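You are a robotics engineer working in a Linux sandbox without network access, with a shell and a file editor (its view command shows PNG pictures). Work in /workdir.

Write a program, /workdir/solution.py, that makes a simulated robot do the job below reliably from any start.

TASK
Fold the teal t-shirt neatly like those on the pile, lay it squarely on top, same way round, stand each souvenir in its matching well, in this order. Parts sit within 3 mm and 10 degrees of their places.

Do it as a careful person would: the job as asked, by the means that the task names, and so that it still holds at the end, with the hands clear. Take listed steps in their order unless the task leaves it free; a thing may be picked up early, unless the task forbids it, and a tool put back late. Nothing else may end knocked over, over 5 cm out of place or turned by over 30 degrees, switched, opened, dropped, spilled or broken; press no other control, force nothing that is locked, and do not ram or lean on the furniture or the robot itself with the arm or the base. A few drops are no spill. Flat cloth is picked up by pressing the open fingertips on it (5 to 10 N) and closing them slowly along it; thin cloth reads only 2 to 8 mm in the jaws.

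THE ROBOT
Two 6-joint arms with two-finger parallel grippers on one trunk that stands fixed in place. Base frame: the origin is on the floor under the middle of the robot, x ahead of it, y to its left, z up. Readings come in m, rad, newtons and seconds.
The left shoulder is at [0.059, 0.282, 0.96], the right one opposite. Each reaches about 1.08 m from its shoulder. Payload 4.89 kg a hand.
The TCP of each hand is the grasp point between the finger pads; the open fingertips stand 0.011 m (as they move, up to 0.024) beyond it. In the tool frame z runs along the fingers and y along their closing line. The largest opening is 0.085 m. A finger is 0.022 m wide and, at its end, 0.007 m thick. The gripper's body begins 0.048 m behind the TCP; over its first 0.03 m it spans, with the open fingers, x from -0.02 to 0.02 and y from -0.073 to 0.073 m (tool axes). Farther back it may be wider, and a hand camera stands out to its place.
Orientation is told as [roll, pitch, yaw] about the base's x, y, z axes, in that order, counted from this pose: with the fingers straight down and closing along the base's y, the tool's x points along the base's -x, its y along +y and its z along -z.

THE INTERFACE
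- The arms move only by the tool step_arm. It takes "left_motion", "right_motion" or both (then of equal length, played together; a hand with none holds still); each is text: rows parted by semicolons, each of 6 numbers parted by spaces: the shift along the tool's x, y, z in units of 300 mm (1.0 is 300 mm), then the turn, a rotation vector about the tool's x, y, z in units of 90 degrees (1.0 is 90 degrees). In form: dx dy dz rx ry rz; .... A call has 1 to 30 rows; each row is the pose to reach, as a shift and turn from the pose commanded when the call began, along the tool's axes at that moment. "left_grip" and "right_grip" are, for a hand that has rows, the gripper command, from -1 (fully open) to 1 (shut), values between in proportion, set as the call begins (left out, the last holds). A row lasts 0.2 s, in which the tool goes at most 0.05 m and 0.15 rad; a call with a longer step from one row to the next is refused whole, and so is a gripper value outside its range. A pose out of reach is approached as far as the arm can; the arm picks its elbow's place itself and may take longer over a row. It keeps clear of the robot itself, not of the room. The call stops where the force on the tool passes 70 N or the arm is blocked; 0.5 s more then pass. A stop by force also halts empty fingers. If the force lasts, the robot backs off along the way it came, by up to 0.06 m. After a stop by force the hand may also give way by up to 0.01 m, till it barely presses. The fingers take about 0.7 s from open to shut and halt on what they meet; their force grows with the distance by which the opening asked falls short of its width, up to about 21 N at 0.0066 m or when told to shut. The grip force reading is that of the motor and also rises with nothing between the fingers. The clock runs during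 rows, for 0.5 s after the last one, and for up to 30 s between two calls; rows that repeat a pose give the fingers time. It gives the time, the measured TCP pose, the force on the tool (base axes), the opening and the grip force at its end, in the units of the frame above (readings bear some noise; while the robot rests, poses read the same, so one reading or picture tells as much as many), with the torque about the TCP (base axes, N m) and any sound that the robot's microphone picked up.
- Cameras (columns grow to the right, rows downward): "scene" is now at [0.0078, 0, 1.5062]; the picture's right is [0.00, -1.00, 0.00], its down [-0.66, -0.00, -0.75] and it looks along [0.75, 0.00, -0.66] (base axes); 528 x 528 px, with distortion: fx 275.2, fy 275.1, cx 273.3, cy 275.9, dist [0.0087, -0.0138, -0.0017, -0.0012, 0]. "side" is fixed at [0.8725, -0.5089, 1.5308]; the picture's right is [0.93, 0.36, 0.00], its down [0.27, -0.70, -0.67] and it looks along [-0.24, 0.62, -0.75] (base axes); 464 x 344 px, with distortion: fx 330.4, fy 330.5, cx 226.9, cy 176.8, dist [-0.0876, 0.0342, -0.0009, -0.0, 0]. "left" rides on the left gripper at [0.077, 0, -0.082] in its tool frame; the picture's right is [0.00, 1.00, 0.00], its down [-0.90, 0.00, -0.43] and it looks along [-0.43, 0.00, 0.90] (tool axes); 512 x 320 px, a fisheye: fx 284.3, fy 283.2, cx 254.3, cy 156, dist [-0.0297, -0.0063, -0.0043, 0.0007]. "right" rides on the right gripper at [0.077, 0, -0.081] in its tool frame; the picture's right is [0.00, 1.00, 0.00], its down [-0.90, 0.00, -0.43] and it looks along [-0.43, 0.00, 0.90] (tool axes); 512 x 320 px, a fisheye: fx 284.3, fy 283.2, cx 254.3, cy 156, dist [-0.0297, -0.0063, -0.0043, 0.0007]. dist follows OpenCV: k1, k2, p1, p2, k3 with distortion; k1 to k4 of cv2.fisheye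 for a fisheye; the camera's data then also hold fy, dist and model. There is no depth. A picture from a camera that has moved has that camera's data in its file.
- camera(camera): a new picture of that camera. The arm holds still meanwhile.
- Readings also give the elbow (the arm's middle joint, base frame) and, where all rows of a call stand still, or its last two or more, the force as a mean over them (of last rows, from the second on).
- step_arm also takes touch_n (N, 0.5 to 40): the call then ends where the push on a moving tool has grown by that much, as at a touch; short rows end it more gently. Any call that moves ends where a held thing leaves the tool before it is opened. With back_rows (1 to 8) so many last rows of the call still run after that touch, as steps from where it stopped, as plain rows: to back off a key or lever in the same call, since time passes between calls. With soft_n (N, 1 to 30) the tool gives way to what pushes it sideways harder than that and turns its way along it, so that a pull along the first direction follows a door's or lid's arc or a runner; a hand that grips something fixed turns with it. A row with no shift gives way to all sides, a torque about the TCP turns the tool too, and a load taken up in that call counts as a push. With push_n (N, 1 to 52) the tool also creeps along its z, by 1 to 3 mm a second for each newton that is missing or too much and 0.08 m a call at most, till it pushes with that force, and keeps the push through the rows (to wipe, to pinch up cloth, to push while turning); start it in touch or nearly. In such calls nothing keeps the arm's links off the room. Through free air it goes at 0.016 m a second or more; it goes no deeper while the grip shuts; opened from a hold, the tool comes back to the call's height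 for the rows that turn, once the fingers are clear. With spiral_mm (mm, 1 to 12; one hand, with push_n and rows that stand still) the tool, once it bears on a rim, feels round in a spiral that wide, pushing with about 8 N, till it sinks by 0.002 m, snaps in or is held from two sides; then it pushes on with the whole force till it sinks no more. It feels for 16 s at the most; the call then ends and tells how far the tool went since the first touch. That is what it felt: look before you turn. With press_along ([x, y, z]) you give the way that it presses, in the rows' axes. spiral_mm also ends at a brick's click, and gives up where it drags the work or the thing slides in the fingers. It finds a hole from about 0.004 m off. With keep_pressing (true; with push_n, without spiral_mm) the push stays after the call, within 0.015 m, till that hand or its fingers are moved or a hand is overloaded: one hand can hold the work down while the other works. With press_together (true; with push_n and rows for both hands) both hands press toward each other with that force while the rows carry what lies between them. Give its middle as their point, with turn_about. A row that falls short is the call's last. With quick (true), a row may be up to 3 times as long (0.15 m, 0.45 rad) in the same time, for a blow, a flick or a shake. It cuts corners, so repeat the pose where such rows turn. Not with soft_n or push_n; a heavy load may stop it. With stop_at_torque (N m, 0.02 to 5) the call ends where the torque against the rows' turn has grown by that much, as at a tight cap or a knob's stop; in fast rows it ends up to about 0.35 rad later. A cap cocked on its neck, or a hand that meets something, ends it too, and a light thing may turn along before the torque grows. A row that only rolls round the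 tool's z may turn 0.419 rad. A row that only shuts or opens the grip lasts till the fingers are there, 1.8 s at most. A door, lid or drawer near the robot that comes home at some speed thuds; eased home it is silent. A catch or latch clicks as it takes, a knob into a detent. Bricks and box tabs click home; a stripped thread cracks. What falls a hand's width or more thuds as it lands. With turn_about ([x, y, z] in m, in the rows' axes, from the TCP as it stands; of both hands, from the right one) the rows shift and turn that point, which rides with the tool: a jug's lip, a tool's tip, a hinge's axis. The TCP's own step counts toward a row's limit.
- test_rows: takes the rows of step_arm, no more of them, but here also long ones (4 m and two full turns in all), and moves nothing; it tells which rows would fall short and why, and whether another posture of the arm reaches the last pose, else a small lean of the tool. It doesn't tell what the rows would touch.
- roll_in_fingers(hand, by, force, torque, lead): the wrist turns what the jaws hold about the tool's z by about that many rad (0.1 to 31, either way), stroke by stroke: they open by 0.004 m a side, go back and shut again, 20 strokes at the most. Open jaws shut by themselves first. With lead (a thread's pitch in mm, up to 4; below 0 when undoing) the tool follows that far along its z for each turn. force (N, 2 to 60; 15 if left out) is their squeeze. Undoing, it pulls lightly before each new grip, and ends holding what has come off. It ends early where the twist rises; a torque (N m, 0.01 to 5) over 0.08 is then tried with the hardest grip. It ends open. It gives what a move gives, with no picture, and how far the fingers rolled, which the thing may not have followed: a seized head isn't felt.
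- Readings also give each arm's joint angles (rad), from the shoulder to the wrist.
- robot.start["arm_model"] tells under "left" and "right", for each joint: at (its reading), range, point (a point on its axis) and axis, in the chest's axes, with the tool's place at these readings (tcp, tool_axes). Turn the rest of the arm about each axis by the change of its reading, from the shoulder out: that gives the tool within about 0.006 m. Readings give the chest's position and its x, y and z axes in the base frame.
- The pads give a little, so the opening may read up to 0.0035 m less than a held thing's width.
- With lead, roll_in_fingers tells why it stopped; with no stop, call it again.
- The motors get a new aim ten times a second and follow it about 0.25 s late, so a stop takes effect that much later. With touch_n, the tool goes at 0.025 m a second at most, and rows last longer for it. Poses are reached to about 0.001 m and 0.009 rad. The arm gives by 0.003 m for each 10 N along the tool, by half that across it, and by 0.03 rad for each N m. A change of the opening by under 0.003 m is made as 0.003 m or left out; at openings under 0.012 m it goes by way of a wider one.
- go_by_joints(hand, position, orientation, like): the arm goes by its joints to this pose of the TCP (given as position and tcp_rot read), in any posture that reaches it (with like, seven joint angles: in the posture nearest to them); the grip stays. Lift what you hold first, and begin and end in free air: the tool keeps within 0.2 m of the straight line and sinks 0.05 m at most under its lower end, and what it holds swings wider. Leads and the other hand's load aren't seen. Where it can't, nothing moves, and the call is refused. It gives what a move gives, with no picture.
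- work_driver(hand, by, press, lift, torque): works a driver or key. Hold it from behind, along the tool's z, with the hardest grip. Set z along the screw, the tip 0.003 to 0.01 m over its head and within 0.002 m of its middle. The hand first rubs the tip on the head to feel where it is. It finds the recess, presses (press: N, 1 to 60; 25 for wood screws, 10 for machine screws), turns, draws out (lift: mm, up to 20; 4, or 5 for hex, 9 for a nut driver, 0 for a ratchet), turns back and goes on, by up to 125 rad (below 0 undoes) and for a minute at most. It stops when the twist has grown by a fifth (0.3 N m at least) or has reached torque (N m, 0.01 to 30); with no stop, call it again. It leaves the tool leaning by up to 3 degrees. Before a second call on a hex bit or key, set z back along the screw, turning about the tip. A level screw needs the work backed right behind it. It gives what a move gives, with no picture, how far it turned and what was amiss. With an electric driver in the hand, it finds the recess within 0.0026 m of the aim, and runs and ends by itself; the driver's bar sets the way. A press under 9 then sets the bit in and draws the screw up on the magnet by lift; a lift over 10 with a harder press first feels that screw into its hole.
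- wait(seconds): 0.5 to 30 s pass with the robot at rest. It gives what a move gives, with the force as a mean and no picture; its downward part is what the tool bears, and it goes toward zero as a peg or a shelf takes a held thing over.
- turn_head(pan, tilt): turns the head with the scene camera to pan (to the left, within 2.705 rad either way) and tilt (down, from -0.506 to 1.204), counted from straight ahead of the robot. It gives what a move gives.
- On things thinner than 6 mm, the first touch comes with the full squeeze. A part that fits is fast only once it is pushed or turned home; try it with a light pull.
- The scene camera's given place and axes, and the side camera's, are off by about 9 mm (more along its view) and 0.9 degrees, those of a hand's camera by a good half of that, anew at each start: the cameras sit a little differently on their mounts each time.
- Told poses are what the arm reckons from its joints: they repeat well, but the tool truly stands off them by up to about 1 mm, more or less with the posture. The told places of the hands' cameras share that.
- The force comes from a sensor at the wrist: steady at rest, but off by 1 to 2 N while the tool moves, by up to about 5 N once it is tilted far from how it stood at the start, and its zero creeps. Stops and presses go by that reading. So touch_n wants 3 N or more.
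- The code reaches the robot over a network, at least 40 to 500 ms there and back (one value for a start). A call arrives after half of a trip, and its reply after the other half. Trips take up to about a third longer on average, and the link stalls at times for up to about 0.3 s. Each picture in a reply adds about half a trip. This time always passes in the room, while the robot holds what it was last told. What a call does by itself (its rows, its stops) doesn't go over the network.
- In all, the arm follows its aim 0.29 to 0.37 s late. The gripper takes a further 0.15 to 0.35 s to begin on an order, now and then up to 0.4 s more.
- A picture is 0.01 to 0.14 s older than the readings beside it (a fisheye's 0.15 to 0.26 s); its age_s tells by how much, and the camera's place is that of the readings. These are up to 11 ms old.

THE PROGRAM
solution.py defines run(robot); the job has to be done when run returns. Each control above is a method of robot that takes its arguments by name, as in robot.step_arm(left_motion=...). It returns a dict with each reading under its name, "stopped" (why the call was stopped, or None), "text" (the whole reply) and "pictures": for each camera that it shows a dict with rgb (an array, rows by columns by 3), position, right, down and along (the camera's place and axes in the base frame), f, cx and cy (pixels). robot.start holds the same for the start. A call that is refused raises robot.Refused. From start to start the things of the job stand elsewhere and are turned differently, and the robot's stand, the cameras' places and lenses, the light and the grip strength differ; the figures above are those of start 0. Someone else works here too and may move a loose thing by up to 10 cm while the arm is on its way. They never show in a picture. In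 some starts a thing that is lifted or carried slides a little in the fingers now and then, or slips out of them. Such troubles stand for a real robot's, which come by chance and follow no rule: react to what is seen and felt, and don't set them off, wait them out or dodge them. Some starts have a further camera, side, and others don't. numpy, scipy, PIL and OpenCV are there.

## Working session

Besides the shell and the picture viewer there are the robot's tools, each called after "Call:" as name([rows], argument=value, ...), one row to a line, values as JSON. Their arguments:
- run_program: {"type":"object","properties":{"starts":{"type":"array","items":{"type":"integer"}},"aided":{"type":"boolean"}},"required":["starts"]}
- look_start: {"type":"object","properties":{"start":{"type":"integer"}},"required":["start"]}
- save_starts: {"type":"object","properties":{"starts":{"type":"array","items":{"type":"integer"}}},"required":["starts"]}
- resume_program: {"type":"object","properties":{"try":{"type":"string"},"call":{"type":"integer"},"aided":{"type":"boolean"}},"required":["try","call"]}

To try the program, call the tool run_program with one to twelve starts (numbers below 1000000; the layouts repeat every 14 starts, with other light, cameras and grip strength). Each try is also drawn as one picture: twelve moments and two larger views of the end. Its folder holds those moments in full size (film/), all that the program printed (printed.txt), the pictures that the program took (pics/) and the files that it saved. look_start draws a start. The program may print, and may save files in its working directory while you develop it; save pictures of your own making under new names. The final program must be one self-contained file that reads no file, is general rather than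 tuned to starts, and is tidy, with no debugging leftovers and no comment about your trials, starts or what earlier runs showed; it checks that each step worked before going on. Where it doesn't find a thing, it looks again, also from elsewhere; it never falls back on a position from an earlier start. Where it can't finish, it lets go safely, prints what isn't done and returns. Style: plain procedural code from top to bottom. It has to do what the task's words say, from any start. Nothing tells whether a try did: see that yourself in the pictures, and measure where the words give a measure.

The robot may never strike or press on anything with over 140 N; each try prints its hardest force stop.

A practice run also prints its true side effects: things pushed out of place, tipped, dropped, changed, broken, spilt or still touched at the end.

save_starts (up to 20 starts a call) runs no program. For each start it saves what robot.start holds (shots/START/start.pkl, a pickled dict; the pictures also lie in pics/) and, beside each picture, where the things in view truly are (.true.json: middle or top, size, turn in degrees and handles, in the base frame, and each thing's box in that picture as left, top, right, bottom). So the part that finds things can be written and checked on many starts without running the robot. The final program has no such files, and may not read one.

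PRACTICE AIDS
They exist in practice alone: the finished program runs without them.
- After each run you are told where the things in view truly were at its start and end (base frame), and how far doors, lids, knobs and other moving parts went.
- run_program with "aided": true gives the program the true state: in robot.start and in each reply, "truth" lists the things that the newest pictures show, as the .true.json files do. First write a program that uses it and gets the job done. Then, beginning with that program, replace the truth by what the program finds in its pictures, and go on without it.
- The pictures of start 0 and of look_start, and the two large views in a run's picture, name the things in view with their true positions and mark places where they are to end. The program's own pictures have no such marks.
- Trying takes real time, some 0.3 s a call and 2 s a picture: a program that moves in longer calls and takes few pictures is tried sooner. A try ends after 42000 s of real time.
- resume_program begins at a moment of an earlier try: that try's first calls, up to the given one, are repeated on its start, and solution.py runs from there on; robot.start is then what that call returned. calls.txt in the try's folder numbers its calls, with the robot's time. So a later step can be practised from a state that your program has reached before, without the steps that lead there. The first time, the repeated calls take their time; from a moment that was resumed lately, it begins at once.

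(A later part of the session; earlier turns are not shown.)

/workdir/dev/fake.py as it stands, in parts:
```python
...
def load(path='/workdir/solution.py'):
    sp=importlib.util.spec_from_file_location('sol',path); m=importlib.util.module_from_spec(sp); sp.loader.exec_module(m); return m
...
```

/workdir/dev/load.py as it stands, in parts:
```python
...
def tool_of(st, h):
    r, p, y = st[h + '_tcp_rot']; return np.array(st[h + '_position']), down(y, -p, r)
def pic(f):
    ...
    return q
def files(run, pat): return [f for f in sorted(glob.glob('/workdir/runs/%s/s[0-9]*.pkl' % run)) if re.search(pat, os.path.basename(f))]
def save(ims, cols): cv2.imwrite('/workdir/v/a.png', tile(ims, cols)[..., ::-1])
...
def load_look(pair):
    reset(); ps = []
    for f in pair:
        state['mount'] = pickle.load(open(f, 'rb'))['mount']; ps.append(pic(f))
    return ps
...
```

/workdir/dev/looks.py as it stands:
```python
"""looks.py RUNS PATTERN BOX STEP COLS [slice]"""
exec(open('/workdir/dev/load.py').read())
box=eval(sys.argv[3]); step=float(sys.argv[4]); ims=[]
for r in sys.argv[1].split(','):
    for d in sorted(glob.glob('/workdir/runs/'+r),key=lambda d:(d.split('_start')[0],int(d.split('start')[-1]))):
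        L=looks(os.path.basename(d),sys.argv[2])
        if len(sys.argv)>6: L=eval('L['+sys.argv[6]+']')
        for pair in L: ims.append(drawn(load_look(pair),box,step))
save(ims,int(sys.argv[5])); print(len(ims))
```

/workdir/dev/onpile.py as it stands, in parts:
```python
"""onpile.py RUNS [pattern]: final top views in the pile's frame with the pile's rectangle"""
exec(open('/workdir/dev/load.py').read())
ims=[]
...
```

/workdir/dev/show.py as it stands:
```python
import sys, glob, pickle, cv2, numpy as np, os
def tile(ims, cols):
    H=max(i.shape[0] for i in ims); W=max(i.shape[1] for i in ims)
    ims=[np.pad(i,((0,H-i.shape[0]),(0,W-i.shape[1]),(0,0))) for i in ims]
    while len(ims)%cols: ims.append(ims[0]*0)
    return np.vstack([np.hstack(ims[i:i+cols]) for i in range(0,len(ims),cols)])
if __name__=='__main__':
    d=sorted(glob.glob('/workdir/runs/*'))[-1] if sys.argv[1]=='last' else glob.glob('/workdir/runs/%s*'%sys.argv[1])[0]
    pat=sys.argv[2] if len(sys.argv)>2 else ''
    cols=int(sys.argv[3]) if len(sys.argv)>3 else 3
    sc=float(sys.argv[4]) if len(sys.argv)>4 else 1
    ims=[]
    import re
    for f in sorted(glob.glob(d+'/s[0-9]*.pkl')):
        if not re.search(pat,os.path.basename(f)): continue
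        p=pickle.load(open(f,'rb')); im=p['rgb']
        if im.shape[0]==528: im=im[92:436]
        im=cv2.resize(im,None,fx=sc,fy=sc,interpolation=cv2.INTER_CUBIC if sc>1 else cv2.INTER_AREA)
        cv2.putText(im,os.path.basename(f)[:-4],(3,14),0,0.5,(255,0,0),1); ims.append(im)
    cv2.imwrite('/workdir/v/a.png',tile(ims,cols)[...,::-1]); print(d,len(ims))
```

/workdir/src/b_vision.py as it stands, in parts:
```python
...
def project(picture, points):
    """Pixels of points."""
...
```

```bash
cd /workdir && for k in 0 1 2 3 4 5 6 7 8 9 10 11; do echo "--- $k"; grep -h "\] frame\|\] side \|\] half \|\] packet\|left the tool" runs/018_start$k/log.txt | sed 's/np.float64//g; s/|[0-9]*\]/]/; s/[()]//g; s/, /,/g' | cut -c1-200; done
```

```text
--- 0
[245.5] frame [0.6299,0.0093,0.0] [0.9938,-0.111,0.0] length 0.4561 widths [-0.147,0.165,-0.245,0.179,-0.199,0.136,-0.119,0.11,-0.095,0.087]
[245.5] side right {'left': [0.149,0.226]}
[277.8] frame [0.6299,0.0093,0.0] [0.9938,-0.111,0.0] length 0.4521 widths [-0.087,0.163,-0.089,0.177,-0.088,0.138,-0.083,0.11,-0.077,0.086]
[277.8] side left {'right': [0.098,0.178]}
[307.1] frame [0.6299,0.0093,0.0] [0.9938,-0.111,0.0] length 0.4497 widths [-0.095,0.088,-0.093,0.091,-0.088,0.096,-0.081,0.099,-0.073,0.09]
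[307.1] half [0.6225,0.0101,0.0] [0.9938,-0.111,0.0] length 0.4571 0.3998 -0.0691 0.086
[361.8] packet [0.8213,-0.0199,0.0] -0.0975 0.1878 F 0.2007
--- 1
[271.4] frame [0.6341,0.0272,0.0] [0.9956,-0.0941,0.0] length 0.4486 widths [-0.194,0.19,-0.25,0.183,-0.174,0.162,-0.164,0.162,-0.159,0.165]
[271.4] side right {'left': [0.12,0.237],'right': [0.414,0.142]}
[301.8] frame [0.6341,0.0272,0.0] [0.9956,-0.0941,0.0] length 0.4456 widths [-0.094,0.166,-0.093,0.175,-0.087,0.151,-0.082,0.152,-0.078,0.154]
[301.8] side left {'right': [0.089,0.17],'left': [0.399,0.139]}
[330.4] frame [0.6341,0.0272,0.0] [0.9956,-0.0941,0.0] length 0.4418 widths [-0.098,0.07,-0.095,0.069,-0.083,0.072,-0.07,0.082,-0.066,0.092]
[330.4] half [0.6394,0.0267,0.0] [0.9956,-0.0941,0.0] length 0.4366 0.3823 -0.0742 0.0945
[377.8] packet [0.8506,0.0032,0.0] 0.0933 0.1618 F 0.2082
--- 2
[249.9] frame [0.607,-0.002,0.0] [0.9997,-0.0242,0.0] length 0.4459 widths [-0.162,0.158,-0.237,0.181,-0.163,0.163,-0.163,0.161,-0.157,0.157]
[249.9] side right {'left': [0.114,0.228],'right': [0.406,0.144]}
[277.5] frame [0.607,-0.002,0.0] [0.9997,-0.0242,0.0] length 0.4452 widths [-0.087,0.144,-0.089,0.177,-0.083,0.155,-0.073,0.153,-0.079,0.147]
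[277.5] side left {'right': [0.113,0.174],'left': [0.398,0.13]}
[308.2] frame [0.607,-0.002,0.0] [0.9997,-0.0242,0.0] length 0.4453 widths [-0.087,0.096,-0.087,0.102,-0.079,0.099,-0.065,0.103,-0.067,0.105]
[308.2] half [0.619,-0.0023,0.0] [0.9997,-0.0242,0.0] length 0.4333 0.3838 -0.0685 0.1057
[355.1]    !! False stopped in row 1 right hand: the held thing left the tool; the commanded pose is now the []
[360.3] packet [0.832,0.003,0.0] -0.0357 0.1769 F 0.2126
--- 3
[223.7] frame [0.6305,0.0234,0.0] [0.994,-0.1095,0.0] length 0.4364 widths [-0.184,0.14,-0.198,0.183,-0.155,0.141,-0.122,0.112,-0.096,0.079]
[223.7] side right {'left': [0.096,0.197]}
[249.7] frame [0.6305,0.0234,0.0] [0.994,-0.1095,0.0] length 0.4215 widths [-0.096,0.139,-0.095,0.179,-0.098,0.141,-0.098,0.112,-0.092,0.073]
[249.7] side left {'right': [0.106,0.17]}
[278.1] frame [0.6305,0.0234,0.0] [0.994,-0.1095,0.0] length 0.4219 widths [-0.096,0.094,-0.095,0.107,-0.098,0.105,-0.098,0.1,-0.09,0.075]
[278.1] half [0.6265,0.0238,0.0] [0.994,-0.1095,0.0] length 0.426 0.3742 -0.0924 0.0768
[315.5] packet [0.843,0.0057,0.0] -0.0535 0.2138 F 0.2171
--- 4
[207.8] frame [0.6078,0.0334,0.0] [0.9913,-0.1315,0.0] length 0.447 widths [-0.169,0.189,-0.244,0.186,-0.17,0.167,-0.168,0.167,-0.166,0.167]
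[207.8] side right {'left': [0.117,0.237],'right': [0.412,0.153]}
[230.2] frame [0.6078,0.0334,0.0] [0.9913,-0.1315,0.0] length 0.4401 widths [-0.079,0.16,-0.085,0.177,-0.083,0.153,-0.077,0.154,-0.076,0.154]
[230.2] side left {'right': [0.101,0.163],'left': [0.39,0.137]}
[250.2] frame [0.6078,0.0334,0.0] [0.9913,-0.1315,0.0] length 0.438 widths [-0.083,0.075,-0.085,0.082,-0.076,0.077,-0.064,0.087,-0.061,0.101]
[250.2] half [0.6144,0.0325,0.0] [0.9913,-0.1315,0.0] length 0.4313 0.3782 -0.0662 0.0992
[283.8] packet [0.8398,0.0022,0.0] -0.0257 0.1701 F 0.2261
--- 5
[241.3] frame [0.6216,0.0118,0.0] [0.9977,-0.068,0.0] length 0.4566 widths [-0.186,0.185,-0.207,0.194,-0.172,0.172,-0.17,0.171,-0.169,0.168]
[241.3] side right {'left': [0.093,0.205],'right': [0.42,0.153]}
[270.6] frame [0.6216,0.0118,0.0] [0.9977,-0.068,0.0] length 0.47 widths [-0.104,0.163,-0.107,0.18,-0.103,0.158,-0.098,0.157,-0.095,0.156]
[270.6] side left {'right': [0.094,0.173],'left': [0.402,0.142]}
[299.2] frame [0.6216,0.0118,0.0] [0.9977,-0.068,0.0] length 0.4645 widths [-0.1,0.075,-0.099,0.076,-0.087,0.082,-0.08,0.087,-0.075,0.092]
[299.2] half [0.6221,0.0118,0.0] [0.9977,-0.068,0.0] length 0.464 0.3988 -0.0751 0.0956
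[359.3] packet [0.8306,-0.0088,0.0] 0.0107 0.1702 F 0.2082
--- 6
[40.5]    !! False stopped in row 9 left hand: the held thing left the tool; the commanded pose is now the  []
[215.1] frame [0.6478,0.007,0.0] [0.9989,-0.0465,0.0] length 0.4259 widths [-0.188,0.144,-0.229,0.186,-0.155,0.135,-0.119,0.117,-0.084,0.086]
[215.1] side right {'left': [0.138,0.208]}
[240.3] frame [0.6478,0.007,0.0] [0.9989,-0.0465,0.0] length 0.4183 widths [-0.09,0.144,-0.089,0.184,-0.089,0.137,-0.091,0.117,-0.08,0.078]
[240.3] side left {'right': [0.113,0.177]}
[264.3] frame [0.6478,0.007,0.0] [0.9989,-0.0465,0.0] length 0.4182 widths [-0.09,0.096,-0.089,0.104,-0.089,0.1,-0.091,0.089,-0.078,0.066]
[264.3] half [0.6416,0.0073,0.0] [0.9989,-0.0465,0.0] length 0.4244 0.3723 -0.0825 0.0697
[404.2]    !! False stopped in row 13 left hand: the held thing left the tool; the commanded pose is now the ['stops so far: 1,the hardest at 83 N']
--- 7
[208.0] frame [0.6308,0.0074,0.0] [0.9971,-0.0764,0.0] length 0.4504 widths [-0.181,0.194,-0.198,0.185,-0.171,0.166,-0.165,0.166,-0.162,0.159]
[208.0] side right {'left': [0.091,0.188],'right': [0.415,0.154]}
[229.7] frame [0.6308,0.0074,0.0] [0.9971,-0.0764,0.0] length 0.4555 widths [-0.11,0.154,-0.113,0.175,-0.109,0.154,-0.103,0.152,-0.097,0.145]
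[229.7] side left {'right': [0.094,0.165],'left': [0.413,0.137]}
[252.6] frame [0.6308,0.0074,0.0] [0.9971,-0.0764,0.0] length 0.4556 widths [-0.101,0.092,-0.103,0.11,-0.095,0.112,-0.085,0.116,-0.076,0.117]
[252.6] half [0.646,0.0063,0.0] [0.9971,-0.0764,0.0] length 0.4404 0.3751 -0.0739 0.1174
[297.7] packet [0.8591,-0.0064,0.0] -0.0435 0.2063 F 0.2135
--- 8
[187.7] frame [0.6076,0.0041,0.0] [0.9986,-0.0524,0.0] length 0.4457 widths [-0.137,0.163,-0.203,0.229,-0.169,0.164,-0.163,0.162,-0.157,0.157]
[187.7] side left {'right': [0.111,0.229],'left': [0.4,0.145]}
[215.8] frame [0.6076,0.0041,0.0] [0.9986,-0.0524,0.0] length 0.4487 widths [-0.125,0.073,-0.215,0.082,-0.159,0.08,-0.151,0.08,-0.143,0.088]
[215.8] side right {'left': [0.132,0.209],'right': [0.414,0.117]}
[244.7] frame [0.6076,0.0041,0.0] [0.9986,-0.0524,0.0] length 0.4503 widths [-0.091,0.071,-0.093,0.078,-0.085,0.074,-0.083,0.07,-0.107,0.074]
[244.7] half [0.6218,0.0034,0.0] [0.9986,-0.0524,0.0] length 0.436 0.3871 -0.1236 0.0729
[283.5] packet [0.8276,0.014,0.0] 0.0983 0.1688 F 0.2058
--- 9
[147.3]    !! False stopped in row 1 left hand: the held thing left the tool; the commanded pose is now the  []
[206.9] frame [0.6411,0.005,0.0] [0.9981,-0.0621,0.0] length 0.442 widths [-0.169,0.161,-0.205,0.18,-0.154,0.139,-0.123,0.116,-0.088,0.086]
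[206.9] side right {'left': [0.105,0.201]}
[232.2] frame [0.6411,0.005,0.0] [0.9981,-0.0621,0.0] length 0.4332 widths [-0.086,0.161,-0.083,0.178,-0.087,0.141,-0.097,0.11,-0.078,0.084]
[232.2] side left {'right': [0.096,0.173]}
[260.0] frame [0.6411,0.005,0.0] [0.9981,-0.0621,0.0] length 0.4289 widths [-0.094,0.085,-0.087,0.086,-0.089,0.093,-0.096,0.094,-0.076,0.086]
[260.0] half [0.633,0.0055,0.0] [0.9981,-0.0621,0.0] length 0.437 0.3868 -0.0761 0.0845
[303.0] packet [0.8342,-0.0099,0.0] 0.0763 0.1942 F 0.1995
--- 10
[203.8] frame [0.62,0.0284,0.0] [0.9948,-0.102,0.0] length 0.4497 widths [-0.173,0.121,-0.254,0.177,-0.175,0.171,-0.173,0.171,-0.168,0.169]
[203.8] side right {'left': [0.131,0.239],'right': [0.415,0.154]}
[227.3] frame [0.62,0.0284,0.0] [0.9948,-0.102,0.0] length 0.4524 widths [-0.085,0.099,-0.083,0.167,-0.083,0.159,-0.081,0.159,-0.079,0.157]
[227.3] side left {'right': [0.167,0.159],'left': [0.395,0.143]}
[248.0] frame [0.62,0.0284,0.0] [0.9948,-0.102,0.0] length 0.4536 widths [-0.093,0.081,-0.089,0.084,-0.085,0.081,-0.077,0.095,-0.065,0.106]
[248.0] half [0.6293,0.0275,0.0] [0.9948,-0.102,0.0] length 0.4443 0.3926 -0.0607 0.1043
[279.8]    !! False stopped in row 1 right hand: the held thing left the tool; the commanded pose is now the []
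[284.3] packet [0.8333,0.0005,0.0] -0.0635 0.1956 F 0.2053
--- 11
[246.8] frame [0.6053,0.0412,0.0] [0.9892,-0.1469,0.0] length 0.4613 widths [-0.19,0.192,-0.26,0.183,-0.173,0.17,-0.174,0.171,-0.17,0.172]
[246.8] side right {'left': [0.123,0.25],'right': [0.426,0.157]}
[274.1] frame [0.6053,0.0412,0.0] [0.9892,-0.1469,0.0] length 0.4707 widths [-0.089,0.158,-0.092,0.165,-0.09,0.153,-0.09,0.154,-0.086,0.155]
[274.1] side left {'right': [0.088,0.151],'left': [0.403,0.142]}
[298.3] frame [0.6053,0.0412,0.0] [0.9892,-0.1469,0.0] length 0.46 widths [-0.094,0.093,-0.088,0.094,-0.08,0.09,-0.072,0.096,-0.067,0.101]
[298.3] half [0.6095,0.0406,0.0] [0.9892,-0.1469,0.0] length 0.4558 0.4021 -0.0656 0.1024
[344.6] packet [0.8055,0.0222,0.0] -0.0542 0.1898 F 0.1968
```

View /workdir/v/a.png

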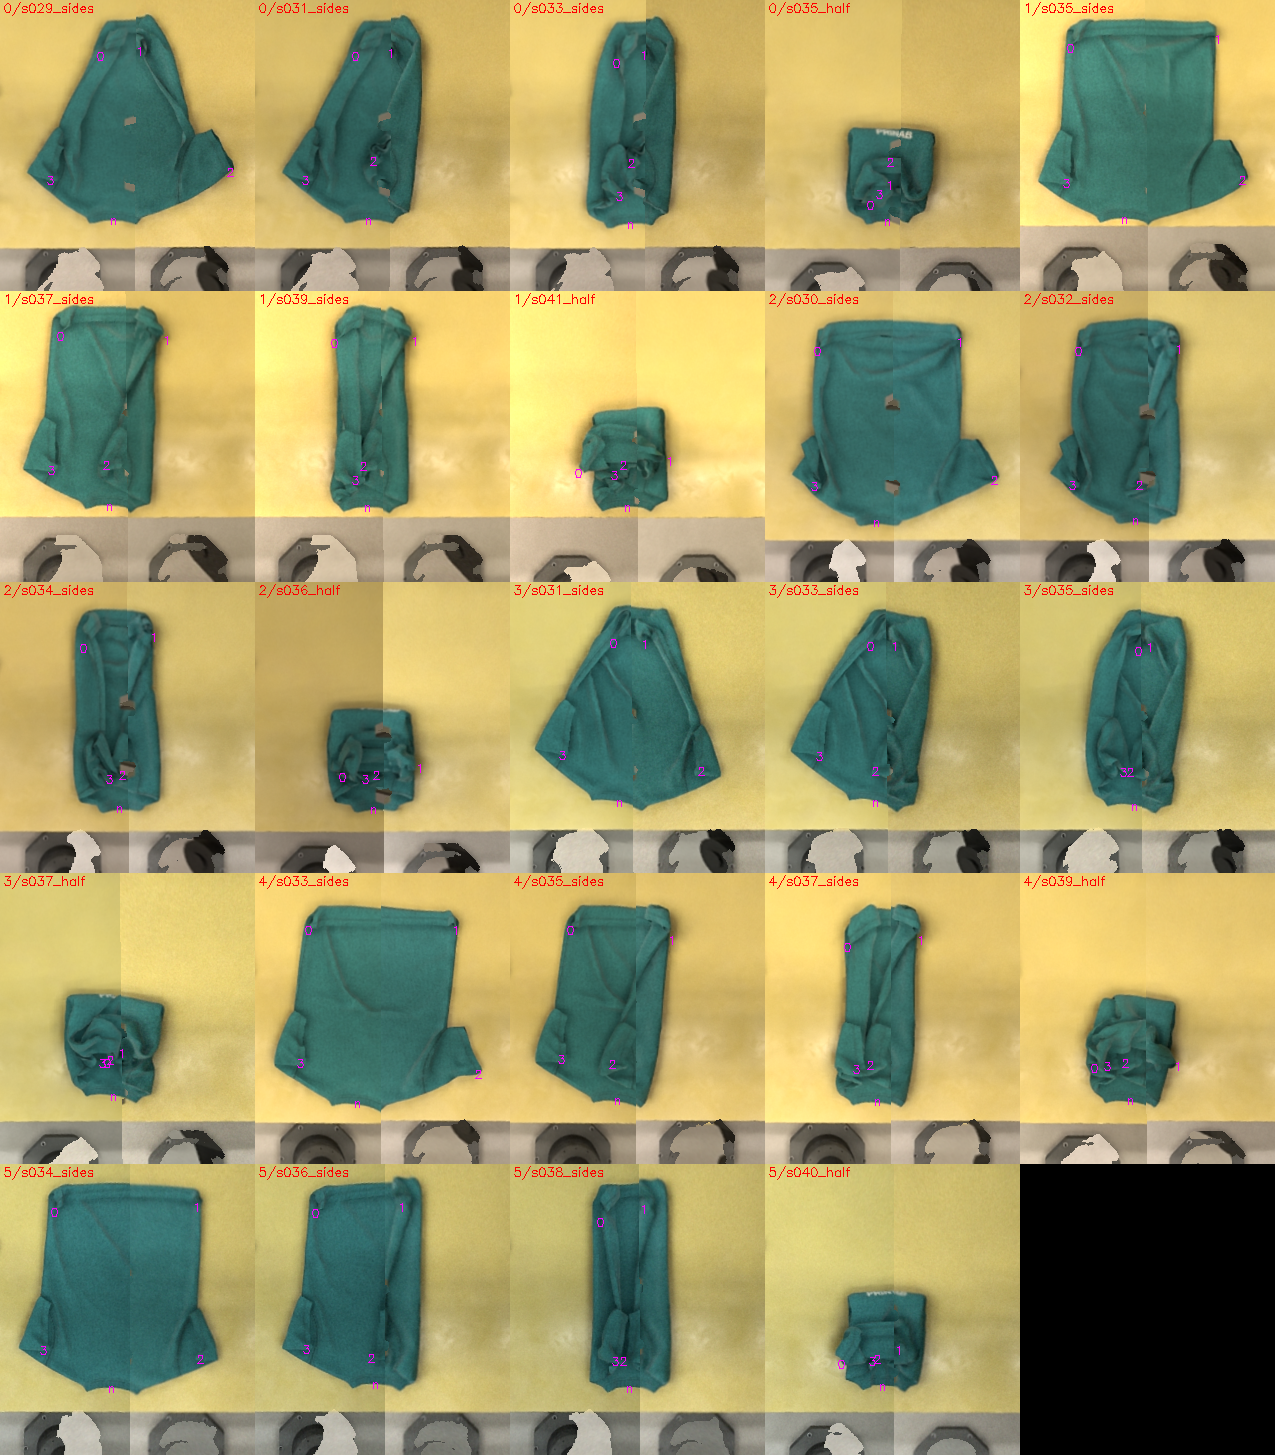

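```bash
cd /workdir && python3 dev/looks.py '018_start6,018_start7,018_start8,018_start9,018_start10,018_start11' 'sides|half' '(0.52,1.12,-0.3,0.26)' 0.0018 4; sed -n '/== fetch/,/== stand/p' runs/018_start6/log.txt | cut -c1-220 | head -50
```

```text
24
[281.8|4008] == fetch
[285.2|4019] pile fit 0.0019 [0.834, -0.5214, 5.814] 0.15950000286102295 False
[285.2|4019]   see pile [0.834, -0.5214, -0.4652] err [-6.0, -2.4] -1.7 tilt 0
[287.1|4025] pile fit 0.0017 [0.8338, -0.5196, 5.8213] 0.15800000727176666 False
[287.1|4025]   see pile [0.8338, -0.5197, -0.4591] err [-6.2, -0.7] -1.3 tilt 0
[287.1|4025] shove [0.8338, -0.5197, -0.4591] end [0.7999, -0.2849, 0.7] gap 0.085 steps 6
[296.1|4061] shoved [-0.3, -3.5, 6.0]
[301.9|4082] pile fit 0.0024 [0.7898, -0.2882, 0.805] 0.15520000457763672 False
[301.9|4082]   see pile [0.7898, -0.2882, 0.805] err [-3.2, -3.2] 0.1 tilt 0
[301.9|4082] shove error [-0.0101, -0.0033, 0.105] [([0.793, -0.285, 0.771], -44.0), ([0.8, -0.281, 0.75], -47.0)]
[301.9|4082] shove [0.7898, -0.2882, 0.805] end [0.7703, -0.2806, 0.7] gap 0.085 steps 6
[309.4|4110] shoved [0.2, 0.1, 0.2]
[315.5|4128] pile fit 0.0024 [0.7613, -0.2787, 0.7801] 0.15600000321865082 False
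[315.5|4128]   see pile [0.7613, -0.2787, 0.78] err [-3.7, -3.7] -0.3 tilt 0
[315.5|4128] shove error [-0.009, 0.0019, 0.08] [([0.765, -0.275, 0.771], -45.0), ([0.771, -0.271, 0.75], -48.0)]
[315.5|4129] shove [0.7613, -0.2787, 0.78] end [0.7118, -0.2529, 0.5] gap 0.085 steps 6
[322.9|4165] shoved [0.2, -0.9, 0.8]
[328.6|4185] pile fit 0.0022 [0.7038, -0.2509, 0.586] 0.15600000321865082 False
[328.6|4185]   see pile [0.7037, -0.2509, 0.5832] err [-4.3, -3.9] -0.6 tilt 0
[328.6|4185] shove error [-0.0081, 0.0019, 0.0832] [([0.708, -0.247, 0.771], -56.0), ([0.716, -0.244, 0.75], -59.0)]
[328.6|4185] shove [0.7037, -0.2509, 0.5832] end [0.8, -0.2477, 0.1] gap 0.085 steps 6
[335.9|4295] shoved [0.6, -1.0, 1.1]
[341.0|4322] pile fit 0.0075 [0.7904, -0.2162, 0.483] 0.16259999573230743 False
[344.1|4333] pile fit 0.0069 [0.7949, -0.2135, 3.6414] 0.24539999663829803 True
[346.8|4342] pile fit 0.0072 [0.7907, -0.216, 0.5043] 0.16930000483989716 False
[349.1|4349] pile fit 0.0113 [0.8105, -0.2191, 4.8272] 0.11630000174045563 True
[349.1|4349] TROUBLE Traceback (most recent call last):
  File "solution.py", line 1613, in trouble_with
    step(*arguments)
    ~~~~^^^^^^^^^^^^
  File "solution.py", line 1602, in fold_and_pile
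    fetch_pile()
    ~~~~~~~~~~^^
  File "solution.py", line 1542, in fetch_pile
    shove_pile(sorted(goals, key=lambda goal: abs(wrap(bearing(goal - here) - (goal[2] + here[2] + np.pi) / 2))
    ~~~~~~~~~~^^^^^^^^^^^^^^^^^^^^^^^^^^^^^^^^^^^^^^^^^^^^^^^^^^^^^^^^^^^^^^^^^^^^^^^^^^^^^^^^^^^^^^^^^^^^^^^^^
                      + 0.4 * abs(goal[2] - here[2]))[:12])
                      ^^^^^^^^^^^^^^^^^^^^^^^^^^^^^^^^^^^^^
  File "solution.py", line 1118, in shove_pile
    look_at_pile()
    ~~~~~~~~~~~~^^
  File "solution.py", line 1070, in look_at_pile
    raise Setback('cannot find the pile')
<run_path>.Setback: cannot find the pile

[349.1|4353]   view trouble {'centre': [0.774, 0.012, 0.758], 'top_z': 0.821, 'own_corners': [[0.727, 0.051, 0.77], [0.724, -0.052, 0.783], [0.746, -0.012, 0.752], [0.71, 0.019, 0.759]], 'lies_open': 0.23, 'neck': [0.648
[353.1|4361] == return
[354.3|4364] shove [0.8, -0.2477, 0.1] end [0.8338, -0.5198, -0.4591] gap 0.085 steps 6
[359.5|4400]    off right 0.0245 0.049 [1.2, -0.7, 42.1]
[360.8|4436]    !! False stopped in row 4 (right hand): the force on the tool passed its limit at 83 N (the reading ['stops so far: 1, the hardest at 83 N']
```

View /workdir/v/a.png

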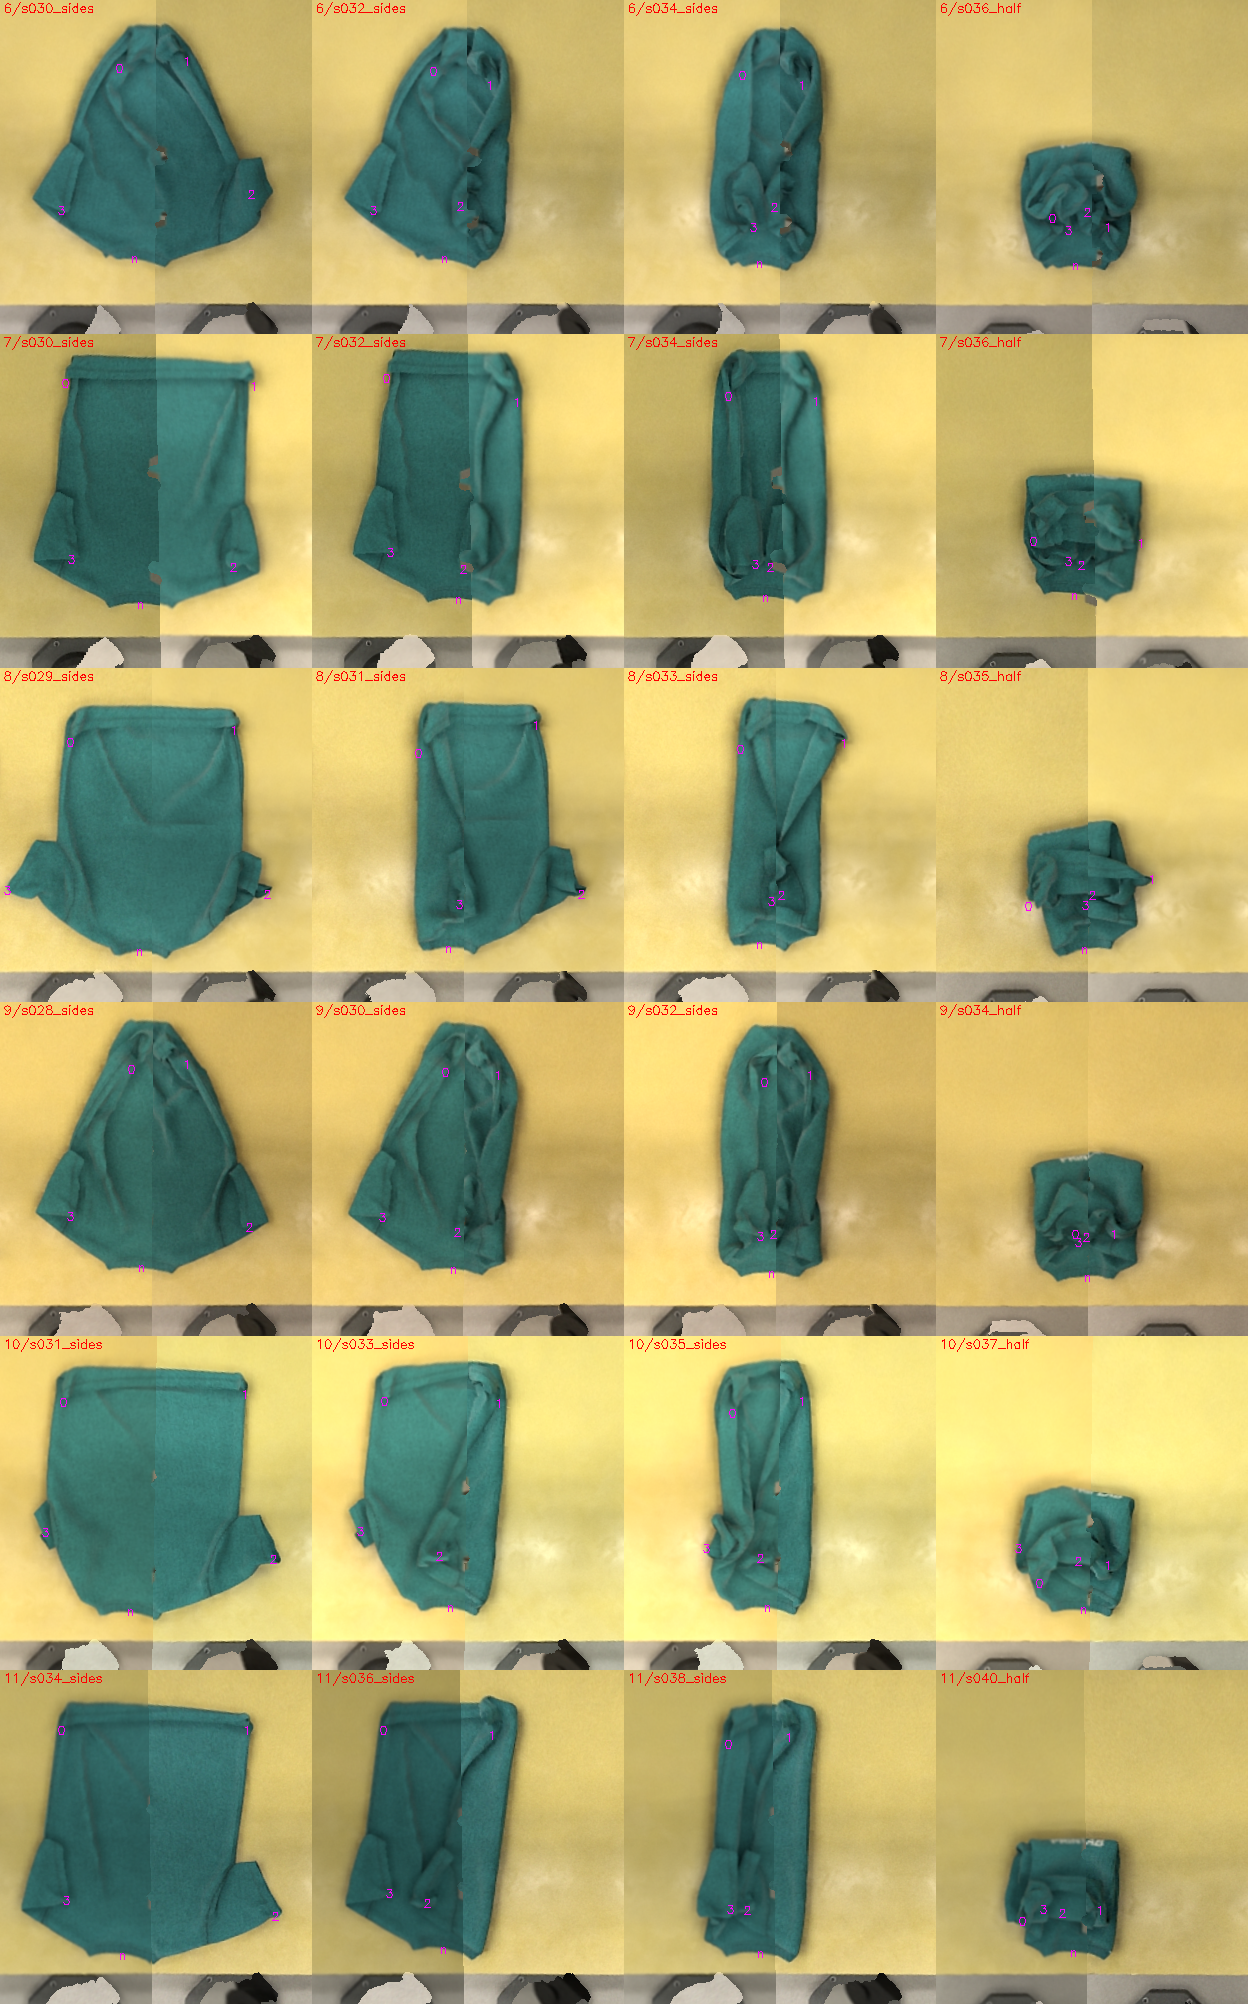

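```bash
cd /workdir && ls runs/018_start0 | grep -v pkl; ls runs/018_start0/film | head -20; cat > dev/sideview.py <<'E'
"""sideview.py RUNS PATTERN [size]: crops round the shirt in the saved scene and side pictures"""
exec(open('/workdir/dev/load.py').read())
ims=[]; half=float(sys.argv[3]) if len(sys.argv)>3 else 0.2
for r in sys.argv[1].split(','):
  for d in sorted(glob.glob('/workdir/runs/'+r),key=lambda d:(d.split('_start')[0],int(d.split('start')[-1]))):
    run=os.path.basename(d)
    for f in files(run,sys.argv[2]):
        p=load_look([f])[0]; T=p['T'].get('t-shirt')
        if not T: continue
        c=np.array(T['centre']); u,v=project(p,c); s=int(half*p['f']/np.linalg.norm(c-p['position']))
        im=cv2.getRectSubPix(p['rgb'],(2*s,2*s),(float(u),float(v))); im=cv2.resize(im,(300,300),interpolation=cv2.INTER_CUBIC)
        im=np.clip(im*1.25,0,255).astype(np.uint8); cv2.putText(im,run[3:]+os.path.basename(f)[4:-4],(3,12),0,0.42,(255,0,0),1); ims.append(im)
save(ims,6); print(len(ims))
E
python3 dev/sideview.py '018_*' 'result_(side|scene)'
```

```text
calls.txt
film
film.png
log.txt
pics
printed.txt
solution.py
00_0s.png
01_24s.png
02_58s.png
03_83s.png
04_104s.png
05_155s.png
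06_196s.png
07_279s.png
08_348s.png
09_422s.png
10_582s.png
11_626s.png
22
```

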